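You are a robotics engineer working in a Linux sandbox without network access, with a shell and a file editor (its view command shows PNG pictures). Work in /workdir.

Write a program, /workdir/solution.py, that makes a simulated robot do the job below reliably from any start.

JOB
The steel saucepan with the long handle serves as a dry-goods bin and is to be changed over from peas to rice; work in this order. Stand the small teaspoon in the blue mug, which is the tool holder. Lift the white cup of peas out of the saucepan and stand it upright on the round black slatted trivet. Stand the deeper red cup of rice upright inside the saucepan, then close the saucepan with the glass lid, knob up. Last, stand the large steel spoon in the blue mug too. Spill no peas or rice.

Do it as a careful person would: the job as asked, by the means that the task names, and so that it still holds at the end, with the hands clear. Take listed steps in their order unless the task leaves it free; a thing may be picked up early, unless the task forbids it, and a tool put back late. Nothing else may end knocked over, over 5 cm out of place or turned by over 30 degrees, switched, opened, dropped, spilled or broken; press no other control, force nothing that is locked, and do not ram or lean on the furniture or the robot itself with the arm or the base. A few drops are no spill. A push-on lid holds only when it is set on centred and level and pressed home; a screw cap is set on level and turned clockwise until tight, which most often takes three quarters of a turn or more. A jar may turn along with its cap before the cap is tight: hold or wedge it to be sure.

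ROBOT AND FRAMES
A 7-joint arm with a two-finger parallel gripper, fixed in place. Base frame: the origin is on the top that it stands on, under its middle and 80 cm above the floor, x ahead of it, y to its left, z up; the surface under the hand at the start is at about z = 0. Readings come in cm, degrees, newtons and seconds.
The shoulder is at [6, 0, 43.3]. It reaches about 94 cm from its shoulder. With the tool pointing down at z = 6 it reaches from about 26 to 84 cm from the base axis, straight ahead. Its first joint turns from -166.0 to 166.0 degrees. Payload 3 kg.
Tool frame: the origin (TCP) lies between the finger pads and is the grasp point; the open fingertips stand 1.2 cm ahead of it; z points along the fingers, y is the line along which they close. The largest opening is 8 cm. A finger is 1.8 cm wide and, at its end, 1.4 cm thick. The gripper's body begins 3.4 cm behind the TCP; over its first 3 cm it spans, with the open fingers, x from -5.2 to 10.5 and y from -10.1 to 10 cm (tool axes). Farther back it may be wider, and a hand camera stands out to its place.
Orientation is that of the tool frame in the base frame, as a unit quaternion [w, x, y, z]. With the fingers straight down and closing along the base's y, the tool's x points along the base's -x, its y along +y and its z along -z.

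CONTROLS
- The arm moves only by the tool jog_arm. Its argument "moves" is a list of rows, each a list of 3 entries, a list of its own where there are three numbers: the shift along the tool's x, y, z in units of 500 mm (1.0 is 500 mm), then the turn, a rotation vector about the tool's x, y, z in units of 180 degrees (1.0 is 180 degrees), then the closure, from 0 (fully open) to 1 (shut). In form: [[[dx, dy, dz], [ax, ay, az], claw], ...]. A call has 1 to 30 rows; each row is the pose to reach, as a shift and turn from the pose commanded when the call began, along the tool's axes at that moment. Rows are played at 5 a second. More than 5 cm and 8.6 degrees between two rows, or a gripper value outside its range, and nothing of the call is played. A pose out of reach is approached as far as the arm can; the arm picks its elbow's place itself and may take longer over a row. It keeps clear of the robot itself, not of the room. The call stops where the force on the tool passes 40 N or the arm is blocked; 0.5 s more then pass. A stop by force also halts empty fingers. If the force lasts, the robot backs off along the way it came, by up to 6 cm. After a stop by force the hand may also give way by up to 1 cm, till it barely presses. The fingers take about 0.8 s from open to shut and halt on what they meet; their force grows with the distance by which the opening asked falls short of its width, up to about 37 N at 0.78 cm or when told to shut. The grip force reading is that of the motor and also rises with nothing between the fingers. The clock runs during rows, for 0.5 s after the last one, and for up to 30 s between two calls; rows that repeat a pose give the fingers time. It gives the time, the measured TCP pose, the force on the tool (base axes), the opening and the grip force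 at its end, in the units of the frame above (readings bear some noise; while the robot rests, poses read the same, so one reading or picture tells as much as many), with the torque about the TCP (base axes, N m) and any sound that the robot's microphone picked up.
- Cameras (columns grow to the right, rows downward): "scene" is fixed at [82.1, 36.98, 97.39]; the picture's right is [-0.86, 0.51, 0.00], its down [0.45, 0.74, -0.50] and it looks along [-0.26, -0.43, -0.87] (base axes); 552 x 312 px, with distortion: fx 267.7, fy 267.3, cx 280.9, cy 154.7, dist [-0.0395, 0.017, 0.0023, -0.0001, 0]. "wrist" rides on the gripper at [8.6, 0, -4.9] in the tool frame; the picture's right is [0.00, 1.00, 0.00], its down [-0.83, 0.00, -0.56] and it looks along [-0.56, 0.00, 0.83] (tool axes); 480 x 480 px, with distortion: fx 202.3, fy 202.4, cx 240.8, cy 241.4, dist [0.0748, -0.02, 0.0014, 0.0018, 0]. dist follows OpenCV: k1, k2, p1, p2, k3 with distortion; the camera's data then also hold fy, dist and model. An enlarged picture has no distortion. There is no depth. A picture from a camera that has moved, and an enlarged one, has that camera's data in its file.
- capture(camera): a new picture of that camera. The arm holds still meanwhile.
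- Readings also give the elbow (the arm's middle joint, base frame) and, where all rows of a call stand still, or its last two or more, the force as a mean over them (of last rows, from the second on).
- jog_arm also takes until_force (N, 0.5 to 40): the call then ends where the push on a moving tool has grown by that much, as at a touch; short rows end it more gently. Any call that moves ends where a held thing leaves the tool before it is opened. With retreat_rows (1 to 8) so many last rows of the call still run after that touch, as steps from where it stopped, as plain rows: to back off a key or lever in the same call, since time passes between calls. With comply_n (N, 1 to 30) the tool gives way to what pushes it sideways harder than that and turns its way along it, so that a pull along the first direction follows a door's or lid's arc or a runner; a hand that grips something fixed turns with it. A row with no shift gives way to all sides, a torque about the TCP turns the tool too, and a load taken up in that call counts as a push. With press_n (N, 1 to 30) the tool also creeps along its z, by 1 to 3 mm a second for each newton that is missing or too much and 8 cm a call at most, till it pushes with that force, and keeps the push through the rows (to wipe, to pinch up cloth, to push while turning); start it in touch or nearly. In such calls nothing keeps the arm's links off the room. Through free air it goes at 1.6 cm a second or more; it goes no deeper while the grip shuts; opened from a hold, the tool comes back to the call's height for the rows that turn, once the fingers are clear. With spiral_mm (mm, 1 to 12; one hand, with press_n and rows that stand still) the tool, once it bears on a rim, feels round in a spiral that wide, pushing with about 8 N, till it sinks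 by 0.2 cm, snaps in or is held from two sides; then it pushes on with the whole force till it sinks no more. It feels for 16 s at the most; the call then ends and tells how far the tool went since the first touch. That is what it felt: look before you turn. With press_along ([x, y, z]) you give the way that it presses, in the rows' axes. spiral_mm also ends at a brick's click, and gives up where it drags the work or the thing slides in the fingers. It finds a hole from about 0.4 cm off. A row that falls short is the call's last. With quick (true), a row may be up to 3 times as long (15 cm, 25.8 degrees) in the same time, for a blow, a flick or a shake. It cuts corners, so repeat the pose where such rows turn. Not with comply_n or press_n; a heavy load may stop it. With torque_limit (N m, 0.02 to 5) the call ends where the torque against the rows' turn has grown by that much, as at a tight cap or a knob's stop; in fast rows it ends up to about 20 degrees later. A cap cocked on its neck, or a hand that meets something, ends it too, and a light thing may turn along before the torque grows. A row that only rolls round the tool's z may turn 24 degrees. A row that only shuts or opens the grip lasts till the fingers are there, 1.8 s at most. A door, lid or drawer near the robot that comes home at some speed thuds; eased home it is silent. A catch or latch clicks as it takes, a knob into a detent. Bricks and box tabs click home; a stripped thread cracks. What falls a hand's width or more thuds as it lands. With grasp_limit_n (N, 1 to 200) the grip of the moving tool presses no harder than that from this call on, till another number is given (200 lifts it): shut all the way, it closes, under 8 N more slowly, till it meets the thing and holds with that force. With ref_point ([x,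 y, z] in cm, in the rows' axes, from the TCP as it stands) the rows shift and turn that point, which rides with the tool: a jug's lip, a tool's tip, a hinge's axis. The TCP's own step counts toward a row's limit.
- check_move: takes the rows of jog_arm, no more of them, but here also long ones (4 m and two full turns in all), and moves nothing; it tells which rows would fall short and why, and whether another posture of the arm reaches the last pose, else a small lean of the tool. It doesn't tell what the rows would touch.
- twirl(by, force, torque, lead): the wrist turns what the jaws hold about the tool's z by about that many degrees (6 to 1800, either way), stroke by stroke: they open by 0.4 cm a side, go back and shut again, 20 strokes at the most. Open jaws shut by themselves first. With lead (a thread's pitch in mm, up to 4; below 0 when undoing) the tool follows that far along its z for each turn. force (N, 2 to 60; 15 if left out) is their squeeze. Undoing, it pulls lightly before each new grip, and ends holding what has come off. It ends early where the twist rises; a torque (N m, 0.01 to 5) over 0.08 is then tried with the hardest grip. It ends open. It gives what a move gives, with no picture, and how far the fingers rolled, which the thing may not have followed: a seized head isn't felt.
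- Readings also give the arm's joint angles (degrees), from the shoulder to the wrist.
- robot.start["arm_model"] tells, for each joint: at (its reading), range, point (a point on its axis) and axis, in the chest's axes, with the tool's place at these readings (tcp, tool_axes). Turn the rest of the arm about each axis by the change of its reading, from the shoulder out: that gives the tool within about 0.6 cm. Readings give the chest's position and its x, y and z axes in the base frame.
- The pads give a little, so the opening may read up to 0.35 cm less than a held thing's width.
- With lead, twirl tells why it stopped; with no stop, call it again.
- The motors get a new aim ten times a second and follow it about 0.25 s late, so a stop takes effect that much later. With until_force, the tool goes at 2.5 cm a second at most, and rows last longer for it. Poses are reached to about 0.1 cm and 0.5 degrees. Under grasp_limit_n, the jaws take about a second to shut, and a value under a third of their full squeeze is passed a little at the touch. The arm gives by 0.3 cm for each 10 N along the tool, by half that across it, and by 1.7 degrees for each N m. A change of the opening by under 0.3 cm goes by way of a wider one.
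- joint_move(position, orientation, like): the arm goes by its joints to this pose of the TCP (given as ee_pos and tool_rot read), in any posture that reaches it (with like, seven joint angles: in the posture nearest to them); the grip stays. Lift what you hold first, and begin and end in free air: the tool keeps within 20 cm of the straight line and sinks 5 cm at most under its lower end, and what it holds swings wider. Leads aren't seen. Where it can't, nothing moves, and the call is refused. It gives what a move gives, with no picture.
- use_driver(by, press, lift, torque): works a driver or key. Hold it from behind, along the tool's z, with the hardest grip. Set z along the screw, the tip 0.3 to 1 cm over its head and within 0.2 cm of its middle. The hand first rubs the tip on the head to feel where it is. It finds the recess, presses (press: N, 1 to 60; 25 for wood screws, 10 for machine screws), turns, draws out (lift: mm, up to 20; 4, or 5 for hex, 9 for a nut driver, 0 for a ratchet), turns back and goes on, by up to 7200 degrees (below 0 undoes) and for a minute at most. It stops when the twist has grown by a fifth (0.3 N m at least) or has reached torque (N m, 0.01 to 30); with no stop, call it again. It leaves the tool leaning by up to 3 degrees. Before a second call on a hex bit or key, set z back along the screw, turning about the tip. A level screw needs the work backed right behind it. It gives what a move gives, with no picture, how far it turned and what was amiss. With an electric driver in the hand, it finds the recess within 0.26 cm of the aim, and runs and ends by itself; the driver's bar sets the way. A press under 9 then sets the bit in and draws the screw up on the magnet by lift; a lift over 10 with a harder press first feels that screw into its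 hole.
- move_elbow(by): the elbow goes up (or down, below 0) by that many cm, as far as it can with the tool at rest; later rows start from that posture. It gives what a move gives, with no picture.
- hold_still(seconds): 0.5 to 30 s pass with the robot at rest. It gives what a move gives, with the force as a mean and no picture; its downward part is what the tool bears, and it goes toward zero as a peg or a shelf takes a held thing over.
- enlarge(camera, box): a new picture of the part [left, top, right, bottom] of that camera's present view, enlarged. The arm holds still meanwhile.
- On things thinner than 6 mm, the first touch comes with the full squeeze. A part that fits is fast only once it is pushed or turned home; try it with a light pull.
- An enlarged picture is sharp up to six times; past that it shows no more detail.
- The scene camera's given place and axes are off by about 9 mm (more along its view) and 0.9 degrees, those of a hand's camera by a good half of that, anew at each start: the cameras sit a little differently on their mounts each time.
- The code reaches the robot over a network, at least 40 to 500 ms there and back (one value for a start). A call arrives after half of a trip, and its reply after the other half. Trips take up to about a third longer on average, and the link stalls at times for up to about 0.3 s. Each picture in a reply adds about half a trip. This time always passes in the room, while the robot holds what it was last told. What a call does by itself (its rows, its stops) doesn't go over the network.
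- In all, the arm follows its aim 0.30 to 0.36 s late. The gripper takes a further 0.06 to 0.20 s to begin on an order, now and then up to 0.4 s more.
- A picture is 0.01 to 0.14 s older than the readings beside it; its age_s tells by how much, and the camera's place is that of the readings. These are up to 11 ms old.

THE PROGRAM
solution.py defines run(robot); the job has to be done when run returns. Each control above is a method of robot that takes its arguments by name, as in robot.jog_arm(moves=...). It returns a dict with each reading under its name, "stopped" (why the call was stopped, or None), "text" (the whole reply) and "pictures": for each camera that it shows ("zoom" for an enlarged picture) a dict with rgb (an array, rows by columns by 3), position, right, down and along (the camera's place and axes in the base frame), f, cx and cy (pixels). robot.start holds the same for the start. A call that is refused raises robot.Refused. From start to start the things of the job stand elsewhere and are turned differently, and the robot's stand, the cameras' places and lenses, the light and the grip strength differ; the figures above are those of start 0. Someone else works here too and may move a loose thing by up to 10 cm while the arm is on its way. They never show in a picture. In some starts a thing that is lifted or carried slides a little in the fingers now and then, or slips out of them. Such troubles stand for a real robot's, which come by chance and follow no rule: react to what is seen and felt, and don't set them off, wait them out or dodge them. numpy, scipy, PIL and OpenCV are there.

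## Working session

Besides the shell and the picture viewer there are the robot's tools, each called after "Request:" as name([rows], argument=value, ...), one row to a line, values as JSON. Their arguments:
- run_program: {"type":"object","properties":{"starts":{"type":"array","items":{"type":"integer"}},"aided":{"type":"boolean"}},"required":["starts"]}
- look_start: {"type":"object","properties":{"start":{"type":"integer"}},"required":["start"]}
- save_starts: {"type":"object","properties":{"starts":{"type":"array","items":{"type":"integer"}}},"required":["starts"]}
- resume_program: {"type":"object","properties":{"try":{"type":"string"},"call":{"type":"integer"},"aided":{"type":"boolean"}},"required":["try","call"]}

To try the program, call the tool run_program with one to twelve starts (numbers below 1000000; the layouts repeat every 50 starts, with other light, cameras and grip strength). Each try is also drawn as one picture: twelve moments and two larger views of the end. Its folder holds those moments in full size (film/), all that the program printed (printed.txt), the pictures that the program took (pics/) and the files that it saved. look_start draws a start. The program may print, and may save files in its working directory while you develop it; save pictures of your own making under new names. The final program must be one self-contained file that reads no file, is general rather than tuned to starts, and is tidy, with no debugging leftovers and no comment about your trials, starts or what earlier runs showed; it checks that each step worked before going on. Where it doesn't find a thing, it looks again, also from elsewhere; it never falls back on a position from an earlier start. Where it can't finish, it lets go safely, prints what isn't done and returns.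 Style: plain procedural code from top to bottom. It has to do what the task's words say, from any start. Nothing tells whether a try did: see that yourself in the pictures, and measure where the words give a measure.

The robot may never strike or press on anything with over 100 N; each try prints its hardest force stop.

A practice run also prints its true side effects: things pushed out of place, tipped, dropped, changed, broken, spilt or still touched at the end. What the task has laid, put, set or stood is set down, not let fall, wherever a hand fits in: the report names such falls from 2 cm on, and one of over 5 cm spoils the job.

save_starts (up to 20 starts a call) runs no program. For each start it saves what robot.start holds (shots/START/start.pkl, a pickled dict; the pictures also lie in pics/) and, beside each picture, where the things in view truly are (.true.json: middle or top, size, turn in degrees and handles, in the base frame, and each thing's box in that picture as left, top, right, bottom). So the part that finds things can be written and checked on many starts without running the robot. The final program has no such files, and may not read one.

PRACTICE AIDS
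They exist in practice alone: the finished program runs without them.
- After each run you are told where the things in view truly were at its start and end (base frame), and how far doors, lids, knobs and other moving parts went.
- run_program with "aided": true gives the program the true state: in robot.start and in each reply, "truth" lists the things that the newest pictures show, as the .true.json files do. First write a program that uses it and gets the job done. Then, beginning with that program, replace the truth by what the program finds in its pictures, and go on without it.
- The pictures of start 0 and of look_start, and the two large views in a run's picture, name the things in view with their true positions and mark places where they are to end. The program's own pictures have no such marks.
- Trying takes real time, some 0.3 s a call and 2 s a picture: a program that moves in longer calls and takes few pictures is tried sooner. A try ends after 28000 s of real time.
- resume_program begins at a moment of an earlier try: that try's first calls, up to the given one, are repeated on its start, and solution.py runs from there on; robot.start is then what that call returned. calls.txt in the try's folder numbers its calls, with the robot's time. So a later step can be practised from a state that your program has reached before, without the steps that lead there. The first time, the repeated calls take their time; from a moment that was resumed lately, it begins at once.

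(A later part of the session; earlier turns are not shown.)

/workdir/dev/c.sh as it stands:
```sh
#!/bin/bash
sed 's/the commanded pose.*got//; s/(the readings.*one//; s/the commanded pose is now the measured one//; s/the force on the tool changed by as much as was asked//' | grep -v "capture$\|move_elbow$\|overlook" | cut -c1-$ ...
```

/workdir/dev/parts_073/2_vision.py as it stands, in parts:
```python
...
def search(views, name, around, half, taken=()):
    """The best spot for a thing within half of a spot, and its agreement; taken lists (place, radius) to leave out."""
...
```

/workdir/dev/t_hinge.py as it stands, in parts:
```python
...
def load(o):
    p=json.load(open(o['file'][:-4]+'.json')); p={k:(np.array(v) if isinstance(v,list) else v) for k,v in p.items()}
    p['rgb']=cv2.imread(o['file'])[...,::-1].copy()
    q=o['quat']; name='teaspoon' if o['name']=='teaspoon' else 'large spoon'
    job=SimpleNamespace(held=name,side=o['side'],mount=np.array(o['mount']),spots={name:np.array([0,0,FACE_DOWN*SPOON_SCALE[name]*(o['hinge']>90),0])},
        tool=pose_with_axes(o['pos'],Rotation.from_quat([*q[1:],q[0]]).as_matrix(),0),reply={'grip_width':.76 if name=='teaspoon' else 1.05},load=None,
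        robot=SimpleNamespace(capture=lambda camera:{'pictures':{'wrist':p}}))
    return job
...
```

```bash
cd /workdir; for s in 69 74 80; do echo == $s; n=$(grep -n "plan_cup_pinch" runs/074_start$s/log.txt | head -1 | cut -d: -f1); sed -n "$n,$((n+42))p" runs/074_start$s/log.txt | dev/c.sh 230; done
```

```text
== 69
   * plan_cup_pinch [[66.9, -14.4, 10.4, 180.1, 0.0, 8.0], [66.9, -14.4, 7.4, 180.1, 0.0, 8.0]] 1.3s
72 travel<line_up  [66.72, -14.13, 17.32] F [-0.4, 0.8, -0.6] w 7.99     
   * search ('pea cup', [66.84, -19.06, 0.5, 0.0], 0.77) 0.1s
   * plan_cup_pinch [[66.8, -14.6, 10.4, 180.1, 0.0, 8.0], [66.8, -14.6, 7.4, 180.1, 0.0, 8.0]] 0.5s
76 travel<line_up  [66.91, -14.77, 17.45] F [1.2, -0.2, -0.2] w 7.99     
77 take<move_cup {'grasp_limit_n': 200} [66.72, -14.55, 17.4] F [-0.4, -0.5, 1.2] w 2.17     
78 lower<take {'until_force': 5} [67.09, -14.58, 7.53] F [1.1, -0.1, -0.1] w 2.16     
   * search ('pea cup', [66.51, -19.31, 0.5, 0.0], 0.43) 0.0s
80 grip<take {'grasp_limit_n': 200} [67.09, -14.57, 7.43] F [0.6, 1.3, 0.6] w 0.25     
81 take<move_cup  [67.14, -14.58, 9.42] F [0.7, 0.6, -1.9] w 0.25      cupofpeas([67.1,-19.0,6.2],-180.0,0)
   * plan_set_down [[35.5, 4.1, 8.7, 120.1, 0.0, 8.0]] 0.5s
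83 travel<line_up  [66.95, -14.56, 15.16] F [-0.2, -0.6, -0.1] w 0.01   stopped in row 8: the held thing left the tool;    cupofpeas([67.0,-15.8,4.3],180.0,0)
84 back_off  [66.91, -14.55, 21.03] F [-0.7, 0.3, -0.8] w 0.01     
85 back_off {'grasp_limit_n': 200} [66.92, -14.55, 21.02] F [0.3, 0.5, 0.3] w 7.98     
   * plan_cup_pinch [[66.8, -14.6, 10.4, 180.1, 0.0, 8.0], [66.8, -14.6, 7.4, 180.1, 0.0, 8.0]] 1.1s
87 travel<line_up  [66.8, -14.57, 17.63] F [0.0, -0.3, 0.0] w 7.98     
   * search ('pea cup', [66.81, -15.83, 0.5, 0.0], 0.75) 0.0s
   * plan_cup_pinch [[66.8, -11.3, 10.4, 180.1, 0.0, 8.0], [66.8, -11.3, 7.4, 180.1, 0.0, 8.0]] 0.4s
91 travel<line_up  [66.86, -11.34, 17.34] F [-0.5, -0.6, 0.3] w 7.98     
   * search ('pea cup', [66.84, -15.78, 0.5, 0.0], 0.72) 0.0s
   * plan_cup_pinch [[66.8, -11.3, 10.4, 180.1, 0.0, 8.0], [66.8, -11.3, 7.4, 180.1, 0.0, 8.0]] 0.4s
95 travel<line_up  [66.82, -11.27, 17.36] F [-0.1, -0.2, 0.4] w 7.98     
96 take<move_cup {'grasp_limit_n': 200} [66.81, -11.29, 17.41] F [0.9, -0.4, 1.0] w 2.21     
97 lower<take {'until_force': 5} [66.85, -11.24, 10.71] F [0.4, -0.4, 0.7] w 2.21   stopped in row 6: ;   
98 back_off  [66.92, -11.24, 16.46] F [0.2, 0.5, 0.3] w 2.21     
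99 back_off {'grasp_limit_n': 200} [66.72, -11.21, 22.63] F [-0.2, 0.2, -0.2] w 7.97     
   * plan_cup_pinch [[66.8, -11.3, 10.4, 180.1, 0.0, 8.0], [66.8, -11.3, 7.4, 180.1, 0.0, 8.0]] 0.3s
101 travel<line_up  [66.83, -11.14, 17.25] F [-0.2, 0.3, -0.2] w 7.97     
   * search ('pea cup', [66.84, -15.81, 0.5, 0.0], 0.72) 0.0s
   * plan_cup_pinch [[66.8, -11.3, 10.4, 180.1, 0.0, 8.0], [66.8, -11.3, 7.4, 180.1, 0.0, 8.0]] 0.5s
105 travel<line_up  [66.85, -11.4, 17.44] F [-0.7, 0.5, -0.4] w 7.97     
106 take<move_cup {'grasp_limit_n': 200} [66.93, -11.3, 17.44] F [-0.8, -0.9, -0.3] w 2.13     
107 lower<take {'until_force': 5} [66.79, -11.15, 10.69] F [-0.1, 0.0, 1.6] w 2.13   stopped in row 6: ;   
108 back_off  [66.7, -11.41, 16.61] F [-0.6, -0.4, 0.5] w 2.13     
== 74
   * plan_cup_pinch [[47.1, -14.4, 10.4, 179.8, 0.0, 8.0], [47.1, -14.4, 7.4, 179.8, 0.0, 8.0]] 1.4s
56 travel<line_up  [47.26, -14.33, 17.47] F [0.3, 0.2, -0.6] w 7.94     
   * search ('pea cup', [46.91, -19.05, 0.5, 0.0], 0.79) 0.0s
   * plan_cup_pinch [[46.9, -14.5, 10.4, 179.8, 0.0, 8.0], [46.9, -14.5, 7.4, 179.8, 0.0, 8.0]] 0.3s
60 travel<line_up  [46.97, -14.61, 17.46] F [-0.5, 0.5, -0.2] w 7.94     
61 take<move_cup {'grasp_limit_n': 200} [46.91, -14.45, 17.33] F [-0.2, 0.6, -0.5] w 2.15     
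62 lower<take {'until_force': 5} [46.92, -14.63, 7.41] F [-1.0, -0.2, 0.4] w 2.14     
   * search ('pea cup', [46.51, -19.27, 0.5, 0.0], 0.39) 0.0s
64 grip<take {'grasp_limit_n': 200} [46.92, -14.61, 7.38] F [0.3, 0.4, -0.1] w 0.29     
65 take<move_cup  [46.9, -14.56, 9.52] F [-0.1, -0.4, -1.3] w 0.29      cupofpeas([47.0,-19.0,6.4],179.0,0)
   * plan_set_down [[30.3, 6.2, 8.7, 104.8, 0.0, 8.0]] 0.4s
67 travel<line_up  [41.93, -7.41, 19.67] F [-0.4, -0.3, -0.3] w 0.03   stopped in row 20: the held thing left the tool;    cupofpeas([40.0,-7.3,4.1],-176.0,64)
68 back_off  [41.97, -7.38, 25.77] F [0.1, -0.8, 0.4] w 0.03      cupofpeas([39.6,-7.6,4.1],-179.0,64)
69 back_off {'grasp_limit_n': 200} [41.97, -7.38, 25.76] F [0.0, -0.8, 0.0] w 8.01     
   * plan_cup_pinch [[46.9, -14.5, 10.4, 179.8, 0.0, 8.0], [46.9, -14.5, 7.4, 179.8, 0.0, 8.0]] 0.3s
71 travel<line_up  [46.98, -14.66, 17.13] F [0.4, 0.6, -0.3] w 8.01     
   * search ('pea cup', [35.86, -30.1, 0.5, 0.0], 0.13) 0.0s
75 travel<look_around_for  [46.6, -18.89, 44.72] F [-0.2, 0.4, 0.6] w 8.01     
   * search ('pea cup', [27.48, -1.25, 0.0, 0.0], 0.34) 0.0s
   * search ('pea cup', [29.31, -0.95, 0.5, 0.0], 0.26) 0.1s
   * search ('pea cup', [35.68, -2.55, 1.8, 0.0], 0.18) 0.1s
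   * search ('pea cup', [27.48, -1.25, 0.0, 0.0], 0.34) 0.1s
   * search ('pea cup', [29.31, -0.95, 0.5, 0.0], 0.26) 0.1s
   * search ('pea cup', [35.68, -2.55, 1.8, 0.0], 0.18) 0.1s
79 travel<look_around_for  [64.63, -27.27, 26.01] F [0.3, -0.3, 0.3] w 8.01     
   * search ('pea cup', [16.53, -49.3, 0.0, 0.0], 0.17) 0.1s
   * search ('pea cup', [16.01, -48.35, 0.5, 0.0], 0.25) 0.2s
   * search ('pea cup', [17.86, -48.25, 1.8, 0.0], 0.25) 0.2s
   * search ('pea cup', [35.63, -1.5, 0.0, 0.0], 0.17) 0.2s
   * search ('pea cup', [35.58, -1.77, 0.5, 0.0], 0.17) 0.1s
   * search ('pea cup', [38.63, -4.47, 1.8, 0.0], 0.12) 0.1s
83 travel<look_around_for  [30.51, -25.62, 26.35] F [-0.3, 0.9, -0.9] w 8.01     
84 travel<look_around_for  [28.71, -25.65, 26.26] F [-0.1, 0.4, -0.1] w 8.01     
== 80
   * plan_cup_pinch [[47.0, -14.4, 10.4, 179.9, 0.0, 8.0], [47.0, -14.4, 7.4, 179.9, 0.0, 8.0]] 0.3s
71 travel<line_up  [47.13, -13.78, 41.97] F [-0.6, -0.7, 0.1] w 7.99     
72 travel<line_up  [47.01, -14.33, 17.37] F [0.5, 0.9, -0.6] w 7.99     
   * search ('pea cup', [46.87, -19.07, 0.5, 0.0], 0.78) 0.0s
   * plan_cup_pinch [[46.9, -14.6, 10.4, 179.9, 0.0, 8.0], [46.9, -14.6, 7.4, 179.9, 0.0, 8.0]] 0.3s
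76 travel<line_up  [46.93, -14.54, 17.44] F [1.1, 0.4, -0.3] w 7.99     
77 take<move_cup {'grasp_limit_n': 200} [46.83, -14.59, 17.39] F [1.0, -1.0, 0.1] w 2.23     
78 lower<take {'until_force': 5} [46.73, -14.6, 7.53] F [1.5, -2.2, 0.5] w 2.21   stopped in row 8: ;   
   * search ('pea cup', [46.82, -19.24, 0.5, 0.0], 0.42) 0.0s
80 grip<take {'grasp_limit_n': 200} [46.73, -14.58, 7.57] F [-0.7, 1.5, 1.1] w 0.31     
81 take<move_cup  [46.7, -14.58, 9.53] F [0.4, 0.1, -1.9] w 0.31      cupofpeas([46.8,-19.0,6.2],178.0,1)
   * plan_set_down [[30.4, 5.9, 8.7, 104.9, 0.0, 8.0]] 0.5s
83 travel<line_up  [40.93, -5.76, 19.77] F [-0.6, 1.1, -2.0] w 0.24      cupofpeas([38.7,-9.6,16.3],149.0,1)
84 travel<line_up  [33.01, 6.51, 13.68] F [-0.3, -0.2, -0.5] w 0.0   stopped in row 20: the held thing left the tool;    cupofpeas([29.0,5.5,5.6],105.0,0)
85 back_off  [33.01, 6.47, 19.7] F [0.0, 0.4, -0.5] w 0.0     
86 back_off {'grasp_limit_n': 200} [32.99, 6.5, 25.66] F [-0.1, -0.5, -0.2] w 8.03     
87 straighten_arm  [46.81, 9.79, 40.02] F [0.2, 0.6, 0.2] w 8.03     
88 joint_move
   * plan_cup_pinch [[46.9, -14.6, 10.4, 179.9, 0.0, 8.0], [46.9, -14.6, 7.4, 179.9, 0.0, 8.0]] 0.3s
90 travel<line_up  [46.98, -13.88, 41.97] F [-0.4, 0.8, -0.1] w 8.03     
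91 travel<line_up  [46.92, -14.63, 17.33] F [-0.2, 0.0, 0.5] w 8.03     
   * search ('pea cup', [35.52, -31.27, 0.5, 0.0], 0.01) 0.0s
95 travel<look_around_for  [46.64, -18.97, 44.55] F [0.3, -0.6, 0.6] w 8.03     
   * search ('pea cup', [26.95, -39.69, 0.0, 0.0], 0.01) 0.0s
   * search ('pea cup', [27.3, -39.57, 0.5, 0.0], 0.01) 0.0s
   * search ('pea cup', [26.47, -38.39, 1.8, 0.0], 0.03) 0.0s
   * search ('pea cup', [26.95, -39.69, 0.0, 0.0], 0.01) 0.0s
   * search ('pea cup', [27.3, -39.57, 0.5, 0.0], 0.01) 0.0s
   * search ('pea cup', [26.47, -38.39, 1.8, 0.0], 0.03) 0.0s
99 travel<look_around_for  [64.24, -27.22, 26.07] F [0.0, 0.6, 0.1] w 8.03     
   * search ('pea cup', [16.87, -48.32, 0.0, 0.0], 0.14) 0.1s
   * search ('pea cup', [15.92, -48.52, 0.5, 0.0], 0.22) 0.1s
   * search ('pea cup', [17.74, -48.24, 1.8, 0.0], 0.26) 0.1s
   * search ('pea cup', [27.92, 6.41, 0.0, 0.0], 0.32) 0.1s
```

```bash
cd /workdir; echo; grep -l "lost the pea cup" runs/*/printed.txt; grep -l "lost the rice cup" runs/*/printed.txt; echo; echo runs with pea take: $(grep -l "grip<take" runs/0[5-7]*/log.txt | wc -l); grep -c "lost the" runs/0[67]*/printed.txt | grep -v ":0"; ls runs/074_start74 runs/074_start74/film
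```

```text
runs/074_start69/printed.txt
runs/074_start74/printed.txt
runs/074_start80/printed.txt

runs with pea take: 105
runs/069_start12/printed.txt:3
runs/069_start15/printed.txt:2
runs/069_start31/printed.txt:1
runs/070_start30/printed.txt:1
runs/071_start65/printed.txt:8
runs/071_start76/printed.txt:1
runs/073_start55/printed.txt:1
runs/073_start65/printed.txt:1
runs/074_start68/printed.txt:4
runs/074_start69/printed.txt:1
runs/074_start74/printed.txt:1
runs/074_start80/printed.txt:1
runs/074_start74:
calls.txt
film
film.png
joints.txt
log.txt
pics
printed.txt
solution.py

runs/074_start74/film:
00_0s.png
01_53s.png
02_98s.png
03_149s.png
04_211s.png
05_295s.png
06_458s.png
07_640s.png
08_836s.png
09_983s.png
10_1156s.png
11_1321s.png
```

```bash
cd /workdir; n=$(grep -n "plan_knob_grasp \[" runs/074_start79/log.txt | head -1 | cut -d: -f1); sed -n "$n,\$p" runs/074_start79/log.txt | dev/c.sh 200 | grep -v "plan_\|search" | head -70
```

```text
131 travel<line_up  [87.35, 3.06, 15.08] F [-0.5, -0.5, -0.4] w 7.98     
135 travel<line_up  [87.22, 3.09, 14.99] F [-0.4, 0.4, -0.7] w 7.98     
136 take<close_saucepan {'grasp_limit_n': 200} [87.28, 3.14, 14.96] F [0.0, 0.2, 0.2] w 6.98     
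137 lower<take {'until_force': 5} [87.19, 3.02, 5.04] F [1.0, -0.1, 0.6] w 6.98     
139 grip<take {'grasp_limit_n': 200} [87.18, 3.02, 5.02] F [-0.6, 0.4, 2.0] w 4.0 f27.6     saucepanlid([87.3,3.0,2.9],-152.0,0)
140 take<close_saucepan  [87.17, 3.04, 7.05] F [0.4, -0.6, -3.6] w 4.0 f27.8     saucepanlid([87.3,3.0,5.0],-152.0,0)
142 travel<line_up  [56.69, -19.0, 19.05] F [0.5, 1.4, -3.3] w 4.0 f27.9     saucepanlid([56.9,-19.0,16.9],-153.0,0)
146 travel<look_around_for  [56.73, -18.98, 43.9] F [-0.2, 0.7, -3.0] w 4.0 f28.0 J[-126, 31, 110, 132, -44, 46, -150]    saucepanlid([57.2,-19.1,41.9],-175.0,8)
150 travel<line_up  [56.86, -19.01, 19.03] F [-0.6, -0.2, -3.6] w 4.0 f27.7 J[-158, -28, 143, 133, 46, 18, -205]    saucepanlid([57.0,-19.1,17.0],177.0,0)
152 lower<set_down {'until_force': 5} [56.91, -18.91, 15.64] F [0.0, 0.7, -3.0] w 4.0 f27.4     saucepanlid([57.1,-19.0,13.5],177.0,0)
154 touch<set_down {'until_force': 4} [56.96, -18.89, 15.3] F [0.1, -0.4, -3.3] w 4.0 f27.9   OOR  saucepanlid([57.1,-19.0,13.2],177.0,0)
155 back_off  [57.0, -18.87, 21.46] F [0.2, 0.3, -3.2] w 4.0 f28.0     saucepanlid([57.1,-19.0,19.4],177.0,0)
158 travel<line_up  [56.91, -18.99, 18.94] F [0.4, -0.2, -3.8] w 4.0 f28.5 J[-150, -32, 136, 132, 48, 20, -190]    saucepanlid([57.0,-19.1,16.9],162.0,0)
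162 travel<look_around_for  [56.78, -18.94, 43.97] F [-0.1, 0.2, -2.4] w 4.0 f28.1 J[-130, 26, 113, 133, -37, 42, -154]    saucepanlid([57.2,-19.1,41.9],-176.0,8)
166 travel<line_up  [57.01, -18.99, 19.07] F [-0.3, 0.0, -2.4] w 4.0 f27.5 J[-158, -28, 144, 133, 47, 17, -206]    saucepanlid([57.2,-19.1,17.0],177.0,1)
168 lower<set_down {'until_force': 5} [56.93, -19.01, 15.6] F [0.1, 0.3, -3.6] w 4.0 f27.7     saucepanlid([57.1,-19.1,13.5],177.0,1)
170 touch<set_down {'until_force': 4} [56.98, -18.91, 14.96] F [-0.5, -0.5, -3.0] w 4.0 f27.8   OOR  saucepanlid([57.1,-19.0,12.8],177.0,1)
171 back_off  [57.02, -18.87, 21.04] F [-0.3, 0.4, -3.1] w 4.0 f28.1     saucepanlid([57.1,-18.9,19.0],177.0,1)
174 travel<line_up  [56.9, -19.01, 19.07] F [0.7, 0.2, -3.5] w 4.0 f28.1 J[-150, -32, 135, 132, 48, 20, -189]    saucepanlid([57.0,-19.1,17.0],162.0,1)
178 travel<look_around_for  [56.73, -18.85, 43.96] F [-0.2, 0.3, -3.4] w 4.0 f27.4 J[-131, 25, 114, 133, -37, 42, -154]    saucepanlid([57.2,-19.0,41.9],-176.0,8)
182 travel<line_up  [56.95, -18.89, 19.21] F [0.4, 1.0, -3.2] w 4.0 f28.1 J[-156, -28, 142, 133, 48, 18, -206]    saucepanlid([57.1,-19.0,17.1],178.0,0)
184 lower<set_down {'until_force': 5} [57.06, -18.9, 15.59] F [0.4, 0.6, -3.3] w 4.0 f27.7     saucepanlid([57.2,-18.9,13.5],177.0,1)
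186 touch<set_down {'until_force': 4} [57.08, -18.89, 15.24] F [0.0, 1.0, -2.7] w 4.0 f27.9   OOR  saucepanlid([57.2,-19.0,13.1],177.0,1)
187 back_off  [57.1, -18.84, 21.13] F [0.1, -0.7, -3.2] w 4.0 f27.8     saucepanlid([57.2,-18.9,19.0],177.0,1)
190 travel<line_up  [56.9, -18.94, 19.09] F [-0.4, -0.5, -2.6] w 4.0 f27.8 J[-150, -32, 136, 132, 48, 20, -190]    saucepanlid([57.0,-19.0,17.0],162.0,1)
194 travel<look_around_for  [56.74, -18.88, 43.93] F [0.3, -1.1, -2.9] w 4.0 f27.6 J[-131, 25, 113, 133, -37, 42, -154]    saucepanlid([57.2,-19.0,41.8],-175.0,8)
198 travel<line_up  [56.92, -19.09, 19.03] F [0.2, 1.3, -3.3] w 4.0 f27.9 J[-157, -29, 142, 133, 48, 18, -207]    saucepanlid([57.0,-19.1,16.9],177.0,1)
200 lower<set_down {'until_force': 5} [56.95, -18.99, 15.66] F [-1.3, -0.2, -3.2] w 4.0 f28.2     saucepanlid([57.1,-19.1,13.5],177.0,1)
202 touch<set_down {'until_force': 4} [56.96, -18.83, 14.9] F [-0.7, 1.0, -2.9] w 4.0 f28.0   OOR  saucepanlid([57.1,-18.9,12.8],177.0,1)
203 back_off  [56.99, -18.81, 20.91] F [-0.2, -0.1, -3.2] w 4.0 f27.5     saucepanlid([57.1,-18.9,18.8],177.0,1)
206 travel<line_up  [56.94, -19.03, 19.07] F [-0.2, -0.3, -3.3] w 4.0 f27.7 J[-150, -32, 136, 132, 48, 20, -189]    saucepanlid([57.1,-19.1,17.0],162.0,0)
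210 travel<look_around_for  [56.69, -18.93, 44.0] F [-0.1, -0.5, -1.8] w 4.0 f27.6 J[-130, 26, 113, 133, -37, 42, -154]    saucepanlid([57.1,-19.1,41.9],-175.0,8)
214 travel<line_up  [57.01, -18.96, 19.05] F [-0.2, 0.4, -2.6] w 4.0 f28.1 J[-156, -29, 142, 132, 48, 18, -207]    saucepanlid([57.1,-19.0,16.9],177.0,1)
216 lower<set_down {'until_force': 5} [56.95, -18.93, 15.62] F [-0.5, 0.4, -2.5] w 4.0 f28.2     saucepanlid([57.1,-19.0,13.5],177.0,1)
218 touch<set_down {'until_force': 4} [57.0, -18.9, 15.05] F [-0.1, 0.5, -3.2] w 4.0 f28.0   OOR  saucepanlid([57.1,-19.0,12.9],177.0,1)
219 back_off  [56.93, -18.89, 21.0] F [-1.1, -0.8, -3.4] w 4.0 f27.6     saucepanlid([57.0,-19.0,18.9],177.0,1)
222 travel<line_up  [56.99, -19.01, 19.04] F [0.1, 0.1, -3.4] w 4.0 f28.1 J[-150, -32, 136, 132, 48, 20, -190]    saucepanlid([57.1,-19.1,16.9],163.0,0)
226 travel<look_around_for  [56.85, -18.91, 44.0] F [-0.1, -0.4, -2.9] w 4.0 f28.0 J[-131, 24, 114, 133, -36, 42, -155]    saucepanlid([57.3,-19.1,41.9],-175.0,8)
230 travel<line_up  [56.94, -19.03, 19.16] F [0.0, -0.6, -4.2] w 4.0 f27.5 J[-157, -28, 143, 133, 47, 18, -206]    saucepanlid([57.1,-19.1,17.1],178.0,0)
232 lower<set_down {'until_force': 5} [57.04, -18.9, 15.59] F [0.6, -0.8, -2.5] w 4.0 f27.8     saucepanlid([57.1,-19.0,13.5],177.0,1)
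234 touch<set_down {'until_force': 4} [57.12, -18.84, 14.98] F [0.1, -0.6, -3.1] w 4.0 f28.2   OOR  saucepanlid([57.2,-18.9,12.9],177.0,1)
235 back_off  [57.08, -18.83, 20.95] F [-0.5, 0.1, -3.1] w 4.0 f28.0     saucepanlid([57.2,-18.9,18.8],177.0,1)
238 travel<line_up  [56.99, -19.0, 19.1] F [0.7, 1.0, -3.2] w 4.0 f28.0 J[-149, -32, 135, 132, 48, 20, -189]    saucepanlid([57.1,-19.1,17.0],163.0,1)
242 travel<look_around_for  [56.8, -18.85, 44.02] F [0.3, 0.3, -3.8] w 4.0 f27.5 J[-131, 25, 114, 133, -37, 42, -154]    saucepanlid([57.2,-19.0,41.9],-175.0,8)
246 travel<line_up  [56.99, -18.85, 19.08] F [0.1, -0.5, -3.4] w 4.0 f28.3 J[-156, -28, 142, 133, 48, 18, -207]    saucepanlid([57.1,-18.9,17.0],177.0,1)
248 lower<set_down {'until_force': 5} [57.0, -18.94, 15.71] F [0.6, 0.2, -3.6] w 4.0 f27.6     saucepanlid([57.1,-19.0,13.6],177.0,1)
250 touch<set_down {'until_force': 4} [57.04, -18.92, 15.3] F [-0.8, -0.4, -2.9] w 4.0 f27.9   OOR  saucepanlid([57.1,-19.0,13.2],177.0,1)
251 back_off  [56.99, -18.87, 21.3] F [0.1, -0.9, -2.9] w 4.0 f27.5     saucepanlid([57.1,-18.9,19.2],177.0,1)
254 travel<line_up  [56.9, -19.0, 19.08] F [0.5, 0.3, -3.6] w 4.0 f27.8 J[-150, -32, 136, 132, 48, 20, -189]    saucepanlid([57.0,-19.1,17.0],163.0,1)
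258 travel<look_around_for  [56.93, -18.77, 43.9] F [-0.7, -0.2, -2.7] w 4.0 f28.1 J[-136, 14, 122, 129, -36, 51, -108]    saucepanlid([57.1,-19.1,41.8],140.0,8)
262 travel<line_up  [56.85, -18.85, 19.04] F [0.7, 0.6, -3.9] w 4.0 f27.7 J[-148, -33, 134, 132, 41, 21, -167]    saucepanlid([56.9,-18.9,16.9],147.0,1)
264 lower<set_down {'until_force': 5} [56.94, -18.97, 15.52] F [-0.2, -0.6, -2.5] w 4.0 f27.8     saucepanlid([57.0,-19.0,13.4],148.0,1)
266 touch<set_down {'until_force': 4} [56.93, -18.97, 14.1] F [-0.4, -0.3, -2.1] w 4.0 f28.1  stopped in row 14: ;    saucepanlid([57.0,-19.1,12.0],148.0,0)
267 release<set_down {'grasp_limit_n': 200} [56.93, -18.98, 14.1] F [-0.3, -0.1, 0.0] w 7.02     
268 withdraw<set_down  [56.89, -18.96, 17.03] F [1.5, -1.1, 0.4] w 7.02     
269 withdraw<set_down  [56.87, -19.02, 25.09] F [-0.4, -0.5, -0.4] w 8.02     
271 straighten_arm  [56.81, -18.97, 40.03] F [0.0, 0.2, 0.0] w 8.02     
272 joint_move
274 travel<line_up  [55.28, -1.55, 41.99] F [-0.4, -0.1, -0.3] w 8.02     
275 travel<line_up  [55.61, -1.9, 12.85] F [-0.3, -0.4, -0.2] w 8.02     
279 travel<line_up  [55.53, -1.69, 12.85] F [0.1, 0.3, 0.5] w 8.02     
280 drag<take_spoon {'grasp_limit_n': 200} [55.56, -1.6, 12.79] F [-0.9, 0.2, -0.7] w 0.01 f21.9    
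281 lower<drag {'until_force': 5} [55.52, -1.68, 4.3] F [-0.2, 0.9, 0.6] w 0.01 f21.8    
283 touch<drag {'until_force': 2} [55.57, -1.59, 2.2] F [-0.1, 0.5, -0.5] w 0.01 f22.0  stopped in row 17: ;    spoon([56.3,5.1,0.9],-97.0,2)
284 drag<take_spoon {'press_n': 4} [55.61, -1.62, 2.13] F [0.9, -0.4, 3.5] w 0.01 f21.6    
285 drag<take_spoon {'press_n': 4} [56.0, -5.62, 2.11] F [-0.1, 1.8, 5.1] w 0.01 f22.2     spoon([56.6,1.1,1.0],-97.0,3)
286 withdraw<drag  [55.84, -5.66, 4.94] F [-0.6, 0.1, -0.2] w 0.01 f21.9    
287 withdraw<drag  [55.95, -5.71, 12.95] F [0.9, -0.4, 0.2] w 8.01     
291 travel<line_up  [57.19, 6.14, 11.15] F [-0.2, -0.3, -0.5] w 8.01     
295 travel<line_up  [57.11, 6.24, 11.27] F [-0.1, 0.3, 0.3] w 8.01     
```

```bash
cd /workdir; awk '/^140 /,/^156 /' runs/074_start79/log.txt | dev/c.sh 200; python3 - <<'EOF'
import json
for l in open('runs/074_start79/joints.txt'):
    r=json.loads(l)
    if 128<=r[0]<=156: print(r[0],r[1],r[2],r[4],r[5])
EOF
grep -h "search ('saucepan'" runs/07[124]*/log.txt | awk '{print $(NF-1)}' | tr -d ')' | sort -n | uniq -c | tr '\n' ';'
```

```text
140 take<close_saucepan  [87.17, 3.04, 7.05] F [0.4, -0.6, -3.6] w 4.0 f27.8     saucepanlid([87.3,3.0,5.0],-152.0,0)
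   * plan_set_down [[56.8, -19.1, 14.1, 182.2, -12.0, 0.0]] 0.2s
142 travel<line_up  [56.69, -19.0, 19.05] F [0.5, 1.4, -3.3] w 4.0 f27.9     saucepanlid([56.9,-19.0,16.9],-153.0,0)
   * search ('saucepan', [56.71, -19.12, 0.0, 0.0], 0.41) 0.0s
146 travel<look_around_for  [56.73, -18.98, 43.9] F [-0.2, 0.7, -3.0] w 4.0 f28.0 J[-126, 31, 110, 132, -44, 46, -150]    saucepanlid([57.2,-19.1,41.9],-175.0,8)
   * search ('saucepan', [56.99, -19.05, 0.0, 0.0], 0.74) 0.1s
   * plan_set_down [[56.9, -19.0, 14.1, 152.2, -12.0, 0.0]] 0.5s
150 travel<line_up  [56.86, -19.01, 19.03] F [-0.6, -0.2, -3.6] w 4.0 f27.7 J[-158, -28, 143, 133, 46, 18, -205]    saucepanlid([57.0,-19.1,17.0],177.0,0)
152 lower<set_down {'until_force': 5} [56.91, -18.91, 15.64] F [0.0, 0.7, -3.0] w 4.0 f27.4     saucepanlid([57.1,-19.0,13.5],177.0,0)
   * search ('saucepan', [55.99, -17.0, 0.0, 0.0], 0.26) 0.1s
154 touch<set_down {'until_force': 4} [56.96, -18.89, 15.3] F [0.1, -0.4, -3.3] w 4.0 f27.9   OOR  saucepanlid([57.1,-19.0,13.2],177.0,0)
155 back_off  [57.0, -18.87, 21.46] F [0.2, 0.3, -3.2] w 4.0 f28.0     saucepanlid([57.1,-19.0,19.4],177.0,0)
156 check ['plan_set_down'] would fall short: row 4 (row 4: joint 1, 7 at its end (1 is at the shoulder); short by 1.4 cm and 1.0 degrees; another posture of the arm reaches the last pose)
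131 travel<line_up [87.35, 3.06, 15.08] [0.8, 66.2, 2.3, 58.5, -3.6, 43.5, -178.2] [38.09, 0.71, 48.42]
132 travel<line_up [87.35, 3.06, 15.08] [0.8, 66.1, 2.3, 58.5, -3.6, 43.4, -178.2] [38.09, 0.71, 48.42]
135 travel<line_up [87.22, 3.09, 14.99] [0.4, 65.9, 2.8, 59.2, -3.2, 43.0, -178.6] [37.89, 0.74, 48.41]
136 take<close_saucepan [87.28, 3.14, 14.96] [0.5, 66.1, 2.8, 58.8, -3.3, 43.2, -178.5] [38.06, 0.74, 48.6]
137 lower<take [87.19, 3.02, 5.04] [0.5, 81.9, 3.3, 44.6, -4.5, 41.2, -178.9] [38.32, 0.58, 39.49]
139 grip<take [87.18, 3.02, 5.02] [0.7, 82.2, 3.1, 44.0, -4.6, 41.8, -178.7] [38.4, 0.99, 39.4]
140 take<close_saucepan [87.17, 3.04, 7.05] [0.4, 77.9, 3.3, 49.0, -4.8, 41.2, -178.5] [38.59, 0.66, 41.95]
142 travel<line_up [56.69, -19.0, 19.05] [-47.5, 23.3, 23.4, 135.8, -16.1, 12.3, -193.4] [21.42, -12.18, 69.14]
143 travel<line_up [56.7, -18.98, 19.06] [-47.5, 23.3, 23.3, 135.8, -16.1, 12.3, -193.4] [21.42, -12.18, 69.14]
146 travel<look_around_for [56.73, -18.98, 43.9] [-125.6, 30.9, 109.7, 132.2, -43.6, 45.6, -150.1] [4.4, -16.12, 71.64]
147 travel<look_around_for [56.75, -18.97, 43.91] [-158.2, 13.2, 138.4, 135.0, -14.9, 35.5, -169.6] [7.05, -5.7, 75.25]
150 travel<line_up [56.86, -19.01, 19.03] [-157.8, -28.0, 143.1, 132.9, 46.1, 17.7, -205.2] [26.94, 2.85, 68.28]
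151 travel<line_up [56.87, -19.0, 19.05] [-157.7, -28.0, 143.1, 132.9, 46.1, 17.7, -205.2] [26.94, 2.85, 68.28]
152 lower<set_down [56.91, -18.91, 15.64] [-163.5, -32.3, 150.1, 130.8, 51.8, 14.6, -209.8] [29.13, 2.65, 66.45]
154 touch<set_down [56.96, -18.89, 15.3] [-162.8, -33.1, 149.7, 130.5, 51.6, 14.5, -208.7] [29.42, 2.91, 65.92]
155 back_off [57.0, -18.87, 21.46] [-151.0, -26.2, 135.7, 133.6, 42.6, 20.8, -201.4] [25.39, 4.23, 68.98]
      2 0.2;      1 0.24;      2 0.25;      6 0.26;      2 0.27;      5 0.28;      4 0.29;      2 0.3;      1 0.31;      1 0.32;      5 0.33;      1 0.34;      2 0.35;      4 0.36;      3 0.37;      3 0.38;      2 0.39;      7 0.4;      7 0.41;      1 0.42;      7 0.43;      5 0.44;      2 0.45;      6 0.46;      7 0.47;      3 0.48;      7 0.49;      2 0.5;      4 0.51;      1 0.52;      1 0.53;      2 0.59;      3 0.61;      2 0.62;      1 0.63;      2 0.64;      2 0.69;      4 0.7;      3 0.71;      1 0.72;      3 0.74;      8 0.75;     14 0.76;      6 0.77;      7 0.78;      7 0.79;      4 0.8;      1 0.81;      1 0.82;
```

```bash
cd /workdir; ls runs/074_start79/pics | head -80 | tr '\n' ' '; grep -n "capture" runs/074_start79/calls.txt | head -50 | tr '\n' ';' | cut -c1-1500
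```

```text
000_scene.json 000_scene.png 000_wrist.json 000_wrist.png 003_wrist.json 003_wrist.png 006_wrist.json 006_wrist.png 008_wrist.json 008_wrist.png 011_wrist.json 011_wrist.png 013_wrist.json 013_wrist.png 016_wrist.json 016_wrist.png 018_wrist.json 018_wrist.png 028_wrist.json 028_wrist.png 034_wrist.json 034_wrist.png 059_wrist.json 059_wrist.png 066_wrist.json 066_wrist.png 071_wrist.json 071_wrist.png 079_wrist.json 079_wrist.png 085_wrist.json 085_wrist.png 095_wrist.json 095_wrist.png 099_wrist.json 099_wrist.png 105_wrist.json 105_wrist.png 113_wrist.json 113_wrist.png 119_wrist.json 119_wrist.png 127_wrist.json 127_wrist.png 132_wrist.json 132_wrist.png 137_wrist.json 137_wrist.png 143_wrist.json 143_wrist.png 148_wrist.json 148_wrist.png 155_wrist.json 155_wrist.png 161_wrist.json 161_wrist.png 166_wrist.json 166_wrist.png 173_wrist.json 173_wrist.png 177_wrist.json 177_wrist.png 183_wrist.json 183_wrist.png 190_wrist.json 190_wrist.png 194_wrist.json 194_wrist.png 200_wrist.json 200_wrist.png 207_wrist.json 207_wrist.png 212_wrist.json 212_wrist.png 217_wrist.json 217_wrist.png 224_wrist.json 224_wrist.png 229_wrist.json 229_wrist.png 3:3 2.8 s capture;5:5 6.4 s capture;7:7 9.9 s capture;9:9 12.6 s capture;11:11 16.4 s capture;13:13 20.6 s capture;15:15 23.4 s capture;22:22 54.7 s capture;27:27 64.7 s capture;46:46 99.2 s capture;52:52 110.0 s capture;56:56 115.8 s capture;62:62 132.3 s capture;67:67 140.6 s capture;75:75 158.0 s capture;79:79 162.0 s capture;84:84 170.6 s capture;91:91 185.4 s capture;96:96 193.6 s capture;103:103 205.8 s capture;107:107 212.2 s capture;112:112 220.7 s capture;117:117 226.9 s capture;122:122 234.8 s capture;128:128 247.9 s capture;133:133 251.8 s capture;138:138 259.9 s capture;144:144 269.7 s capture;148:148 277.2 s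 capture;153:153 285.6 s capture;160:160 293.9 s capture;164:164 299.9 s capture;169:169 308.2 s capture;176:176 316.8 s capture;180:180 322.9 s capture;185:185 330.8 s capture;192:192 338.2 s capture;196:196 344.3 s capture;201:201 351.9 s capture;208:208 359.8 s capture;212:212 365.8 s capture;217:217 373.5 s capture;224:224 381.2 s capture;228:228 387.3 s capture;233:233 395.0 s capture;240:240 402.7 s capture;244:244 408.8 s capture;249:249 416.6 s capture;256:256 423.9 s capture;260:260 429.7 s capture;
```

```bash
cd /workdir; ls runs/074_start79/pics | grep png | sed -n 28,36p | tr '\n' ' '; python3 - <<'EOF'
import json,glob
for f in sorted(glob.glob('/workdir/runs/074_start79/pics/*_wrist.json'))[26:36]:
    j=json.load(open(f)); print(f[-14:], [round(x,1) for x in j['position']])
EOF
```

```text
161_wrist.png 166_wrist.png 173_wrist.png 177_wrist.png 183_wrist.png 190_wrist.png 194_wrist.png 200_wrist.png 207_wrist.png 161_wrist.json [94.7, 3.4, 21.5]
166_wrist.json [94.5, 3.4, 11.5]
173_wrist.json [64.0, -18.7, 25.5]
177_wrist.json [62.7, -21.2, 51.4]
183_wrist.json [63.4, -22.4, 22.1]
190_wrist.json [62.4, -24.0, 25.5]
194_wrist.json [62.8, -21.2, 51.4]
200_wrist.json [63.5, -22.5, 22.0]
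207_wrist.json [62.3, -24.1, 25.5]
212_wrist.json [62.6, -21.2, 51.4]
```

```bash
cd /workdir; python3 - <<'EOF'
from PIL import Image
ims=[Image.open(f'runs/074_start79/pics/{n}_wrist.png') for n in ('173','177','183')]
w=Image.new('RGB',(1440,480))
for i,m in enumerate(ims): w.paste(m,(480*i,0))
w.save('/tmp/a.png')
EOF
```

```text
(no output)
```

View /tmp/a.png

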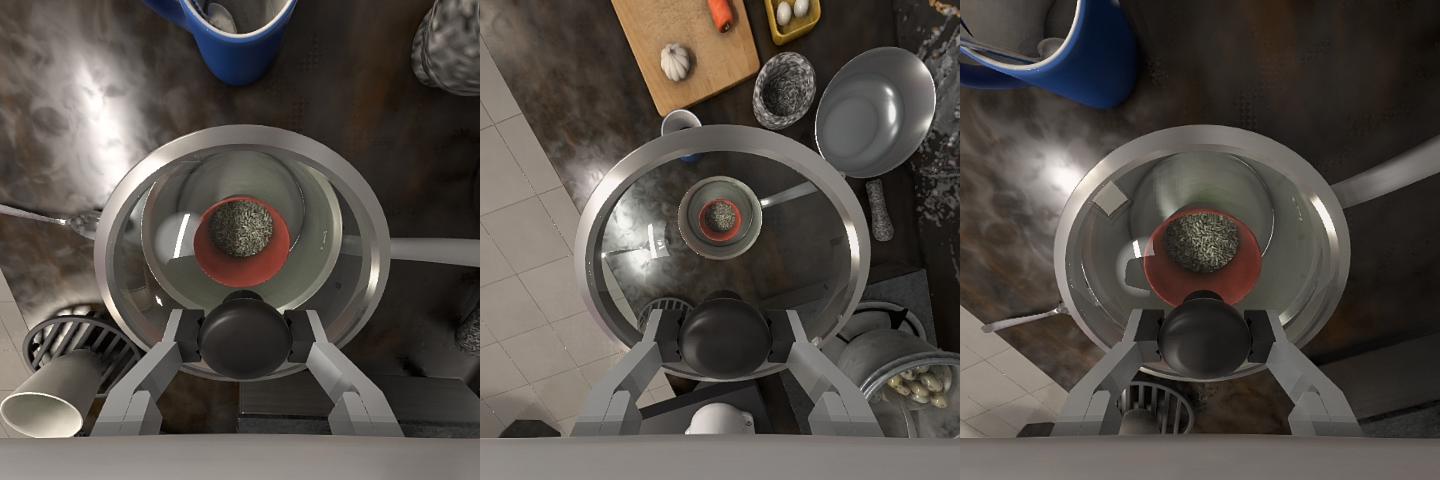

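```bash
cd /workdir; cat > dev/inhand.py <<'EOF'
import re,glob,sys
import numpy as np
rows=[]
for f in sorted(glob.glob('runs/0[5-9]*/log.txt')):
    if int(f[5:8])<int(sys.argv[1]): continue
    held=None
    for l in open(f):
        m=re.match(r'(\d+) (\S+) .*?\[([-\d.]+), ([-\d.]+), ([-\d.]+)\] F .* w ([\d.]+)',l)
        if not m: continue
        z=float(m[5]); w=float(m[6])
        for key in ('cupofpeas','cupofrice','saucepanlid'):
            t=re.search(key+r'\(\[([-\d.]+),([-\d.]+),([-\d.]+)\],([-\d.]+),(\d+)',l)
            if t and m[2].startswith('take<') and held is None: held=key; seq=[]; z0=z-float(t[3])
            if t and held==key: seq.append((round(z-float(t[3])-z0,1),int(t[5]),w))
        if held and (m[2].startswith('release') or m[2].startswith('back_off') and w<0.05):
            rows.append((f[5:-8],held,seq,m[2][:4])); held=None
for key in ('cupofpeas','cupofrice','saucepanlid'):
    r=[x for x in rows if x[1]==key]
    print(key,len(r))
    for x in r:
        if max(abs(s[0]) for s in x[2])>0.35 or x[3]=='back': print('  ',x[0],x[3],x[2][:7])
EOF
python3 dev/inhand.py 55
```

```text
cupofpeas 97
   056_start21 back [(0.0, 1, 0.43), (12.0, 64, 0.0)]
   061_start32 rele [(0.0, 0, 0.28), (0.0, 0, 0.28), (0.3, 0, 0.25), (0.3, 1, 0.25), (0.8, 1, 0.25), (0.7, 0, 0.25)]
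   066_start30 back [(0.0, 1, 0.29), (1.2, 3, 0.24), (4.4, 0, 0.0)]
   068_start36 rele [(0.0, 0, 0.29), (0.4, 0, 0.26), (0.8, 1, 0.24), (0.7, 1, 0.26), (0.7, 1, 0.24), (0.8, 1, 0.24), (0.7, 0, 0.24)]
   068_start39 rele [(0.0, 0, 0.25), (0.4, 1, 0.26), (0.4, 1, 0.26), (0.5, 1, 0.25), (0.4, 1, 0.26), (0.4, 1, 0.26), (0.4, 0, 0.26)]
   070_start30 rele [(0.0, 0, 0.27), (0.0, 0, 0.27), (0.0, 1, 0.27), (0.8, 1, 0.23), (0.8, 1, 0.23), (0.8, 1, 0.23), (0.8, 1, 0.23)]
   071_start63 rele [(0.0, 0, 0.26), (0.6, 1, 0.23), (0.5, 1, 0.24), (0.5, 1, 0.24), (0.6, 1, 0.24), (0.5, 1, 0.24), (0.5, 0, 0.24)]
   074_start69 back [(0.0, 0, 0.25), (7.6, 0, 0.01)]
   074_start74 back [(0.0, 0, 0.29), (12.5, 64, 0.03), (18.6, 64, 0.03)]
   074_start80 back [(0.0, 1, 0.31), (0.1, 1, 0.24), (4.8, 0, 0.0)]
cupofrice 89
   063_start27 rele [(0.0, 1, 0.34), (0.4, 1, 0.25), (0.3, 1, 0.26), (0.4, 1, 0.26), (0.3, 1, 0.26), (0.3, 0, 0.26)]
   066_start33 rele [(0.0, 1, 0.33), (0.4, 2, 0.25), (0.4, 2, 0.25), (0.4, 2, 0.25), (0.4, 2, 0.25), (0.4, 1, 0.25), (0.3, 1, 0.25)]
   069_start31 rele [(0.0, 0, 0.47), (0.8, 1, 0.44), (0.9, 1, 0.44), (0.8, 1, 0.44), (0.9, 1, 0.44), (0.8, 1, 0.44)]
   071_start63 rele [(0.0, 1, 0.38), (0.4, 1, 0.26), (0.3, 0, 0.26), (0.3, 0, 0.27), (0.3, 0, 0.27)]
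   074_start77 rele [(0.0, 0, 0.33), (0.4, 0, 0.29), (0.4, 1, 0.29), (0.5, 0, 0.29), (0.4, 0, 0.29), (0.4, 0, 0.29)]
saucepanlid 87
   056_start25 rele [(0.0, 0, 4.04), (-0.0, 0, 4.04), (0.0, 0, 4.04), (-0.0, 8, 4.04), (0.0, 0, 4.04), (0.0, 0, 4.04), (-0.1, 0, 4.04)]
   066_start33 rele [(0.0, 0, 4.05), (0.2, 4, 4.04), (0.2, 4, 4.04), (0.2, 3, 4.04), (0.4, 0, 7.01)]
   069_start12 back [(0.0, 0, 4.04), (17.4, 0, 0.0)]
   069_start15 back [(0.0, 0, 4.03), (17.1, 0, 0.0)]
   069_start15 back [(0.0, 0, 4.0), (17.2, 0, 0.0)]
   070_start11 rele [(0.0, 0, 4.02), (0.2, 4, 4.03), (0.2, 4, 4.03), (0.3, 4, 4.03), (0.2, 3, 4.03), (0.5, 0, 7.02)]
   071_start60 rele [(0.0, 0, 4.01), (0.2, 3, 3.99), (0.2, 5, 3.99), (0.1, 6, 3.99), (0.1, 5, 3.99), (0.5, 0, 7.01)]
   071_start65 rele [(0.0, 0, 4.02), (0.2, 5, 4.02), (0.2, 14, 3.97), (0.1, 8, 3.97), (0.2, 8, 3.97), (0.2, 7, 3.97), (0.8, 0, 6.97)]
   071_start76 rele [(0.0, 0, 3.99), (0.4, 6, 3.99), (0.4, 5, 3.99), (0.4, 5, 3.99), (0.4, 5, 3.99), (0.7, 0, 7.0)]
   071_start84 rele [(0.0, 0, 4.05), (0.2, 1, 4.0), (0.4, 10, 4.0), (0.4, 4, 4.0), (0.4, 4, 4.0), (0.3, 4, 4.0), (0.6, 0, 7.01)]
   074_start68 back [(0.0, 0, 4.01), (17.2, 0, 0.01)]
   074_start68 back [(0.0, 0, 4.01), (16.9, 0, 0.0)]
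```

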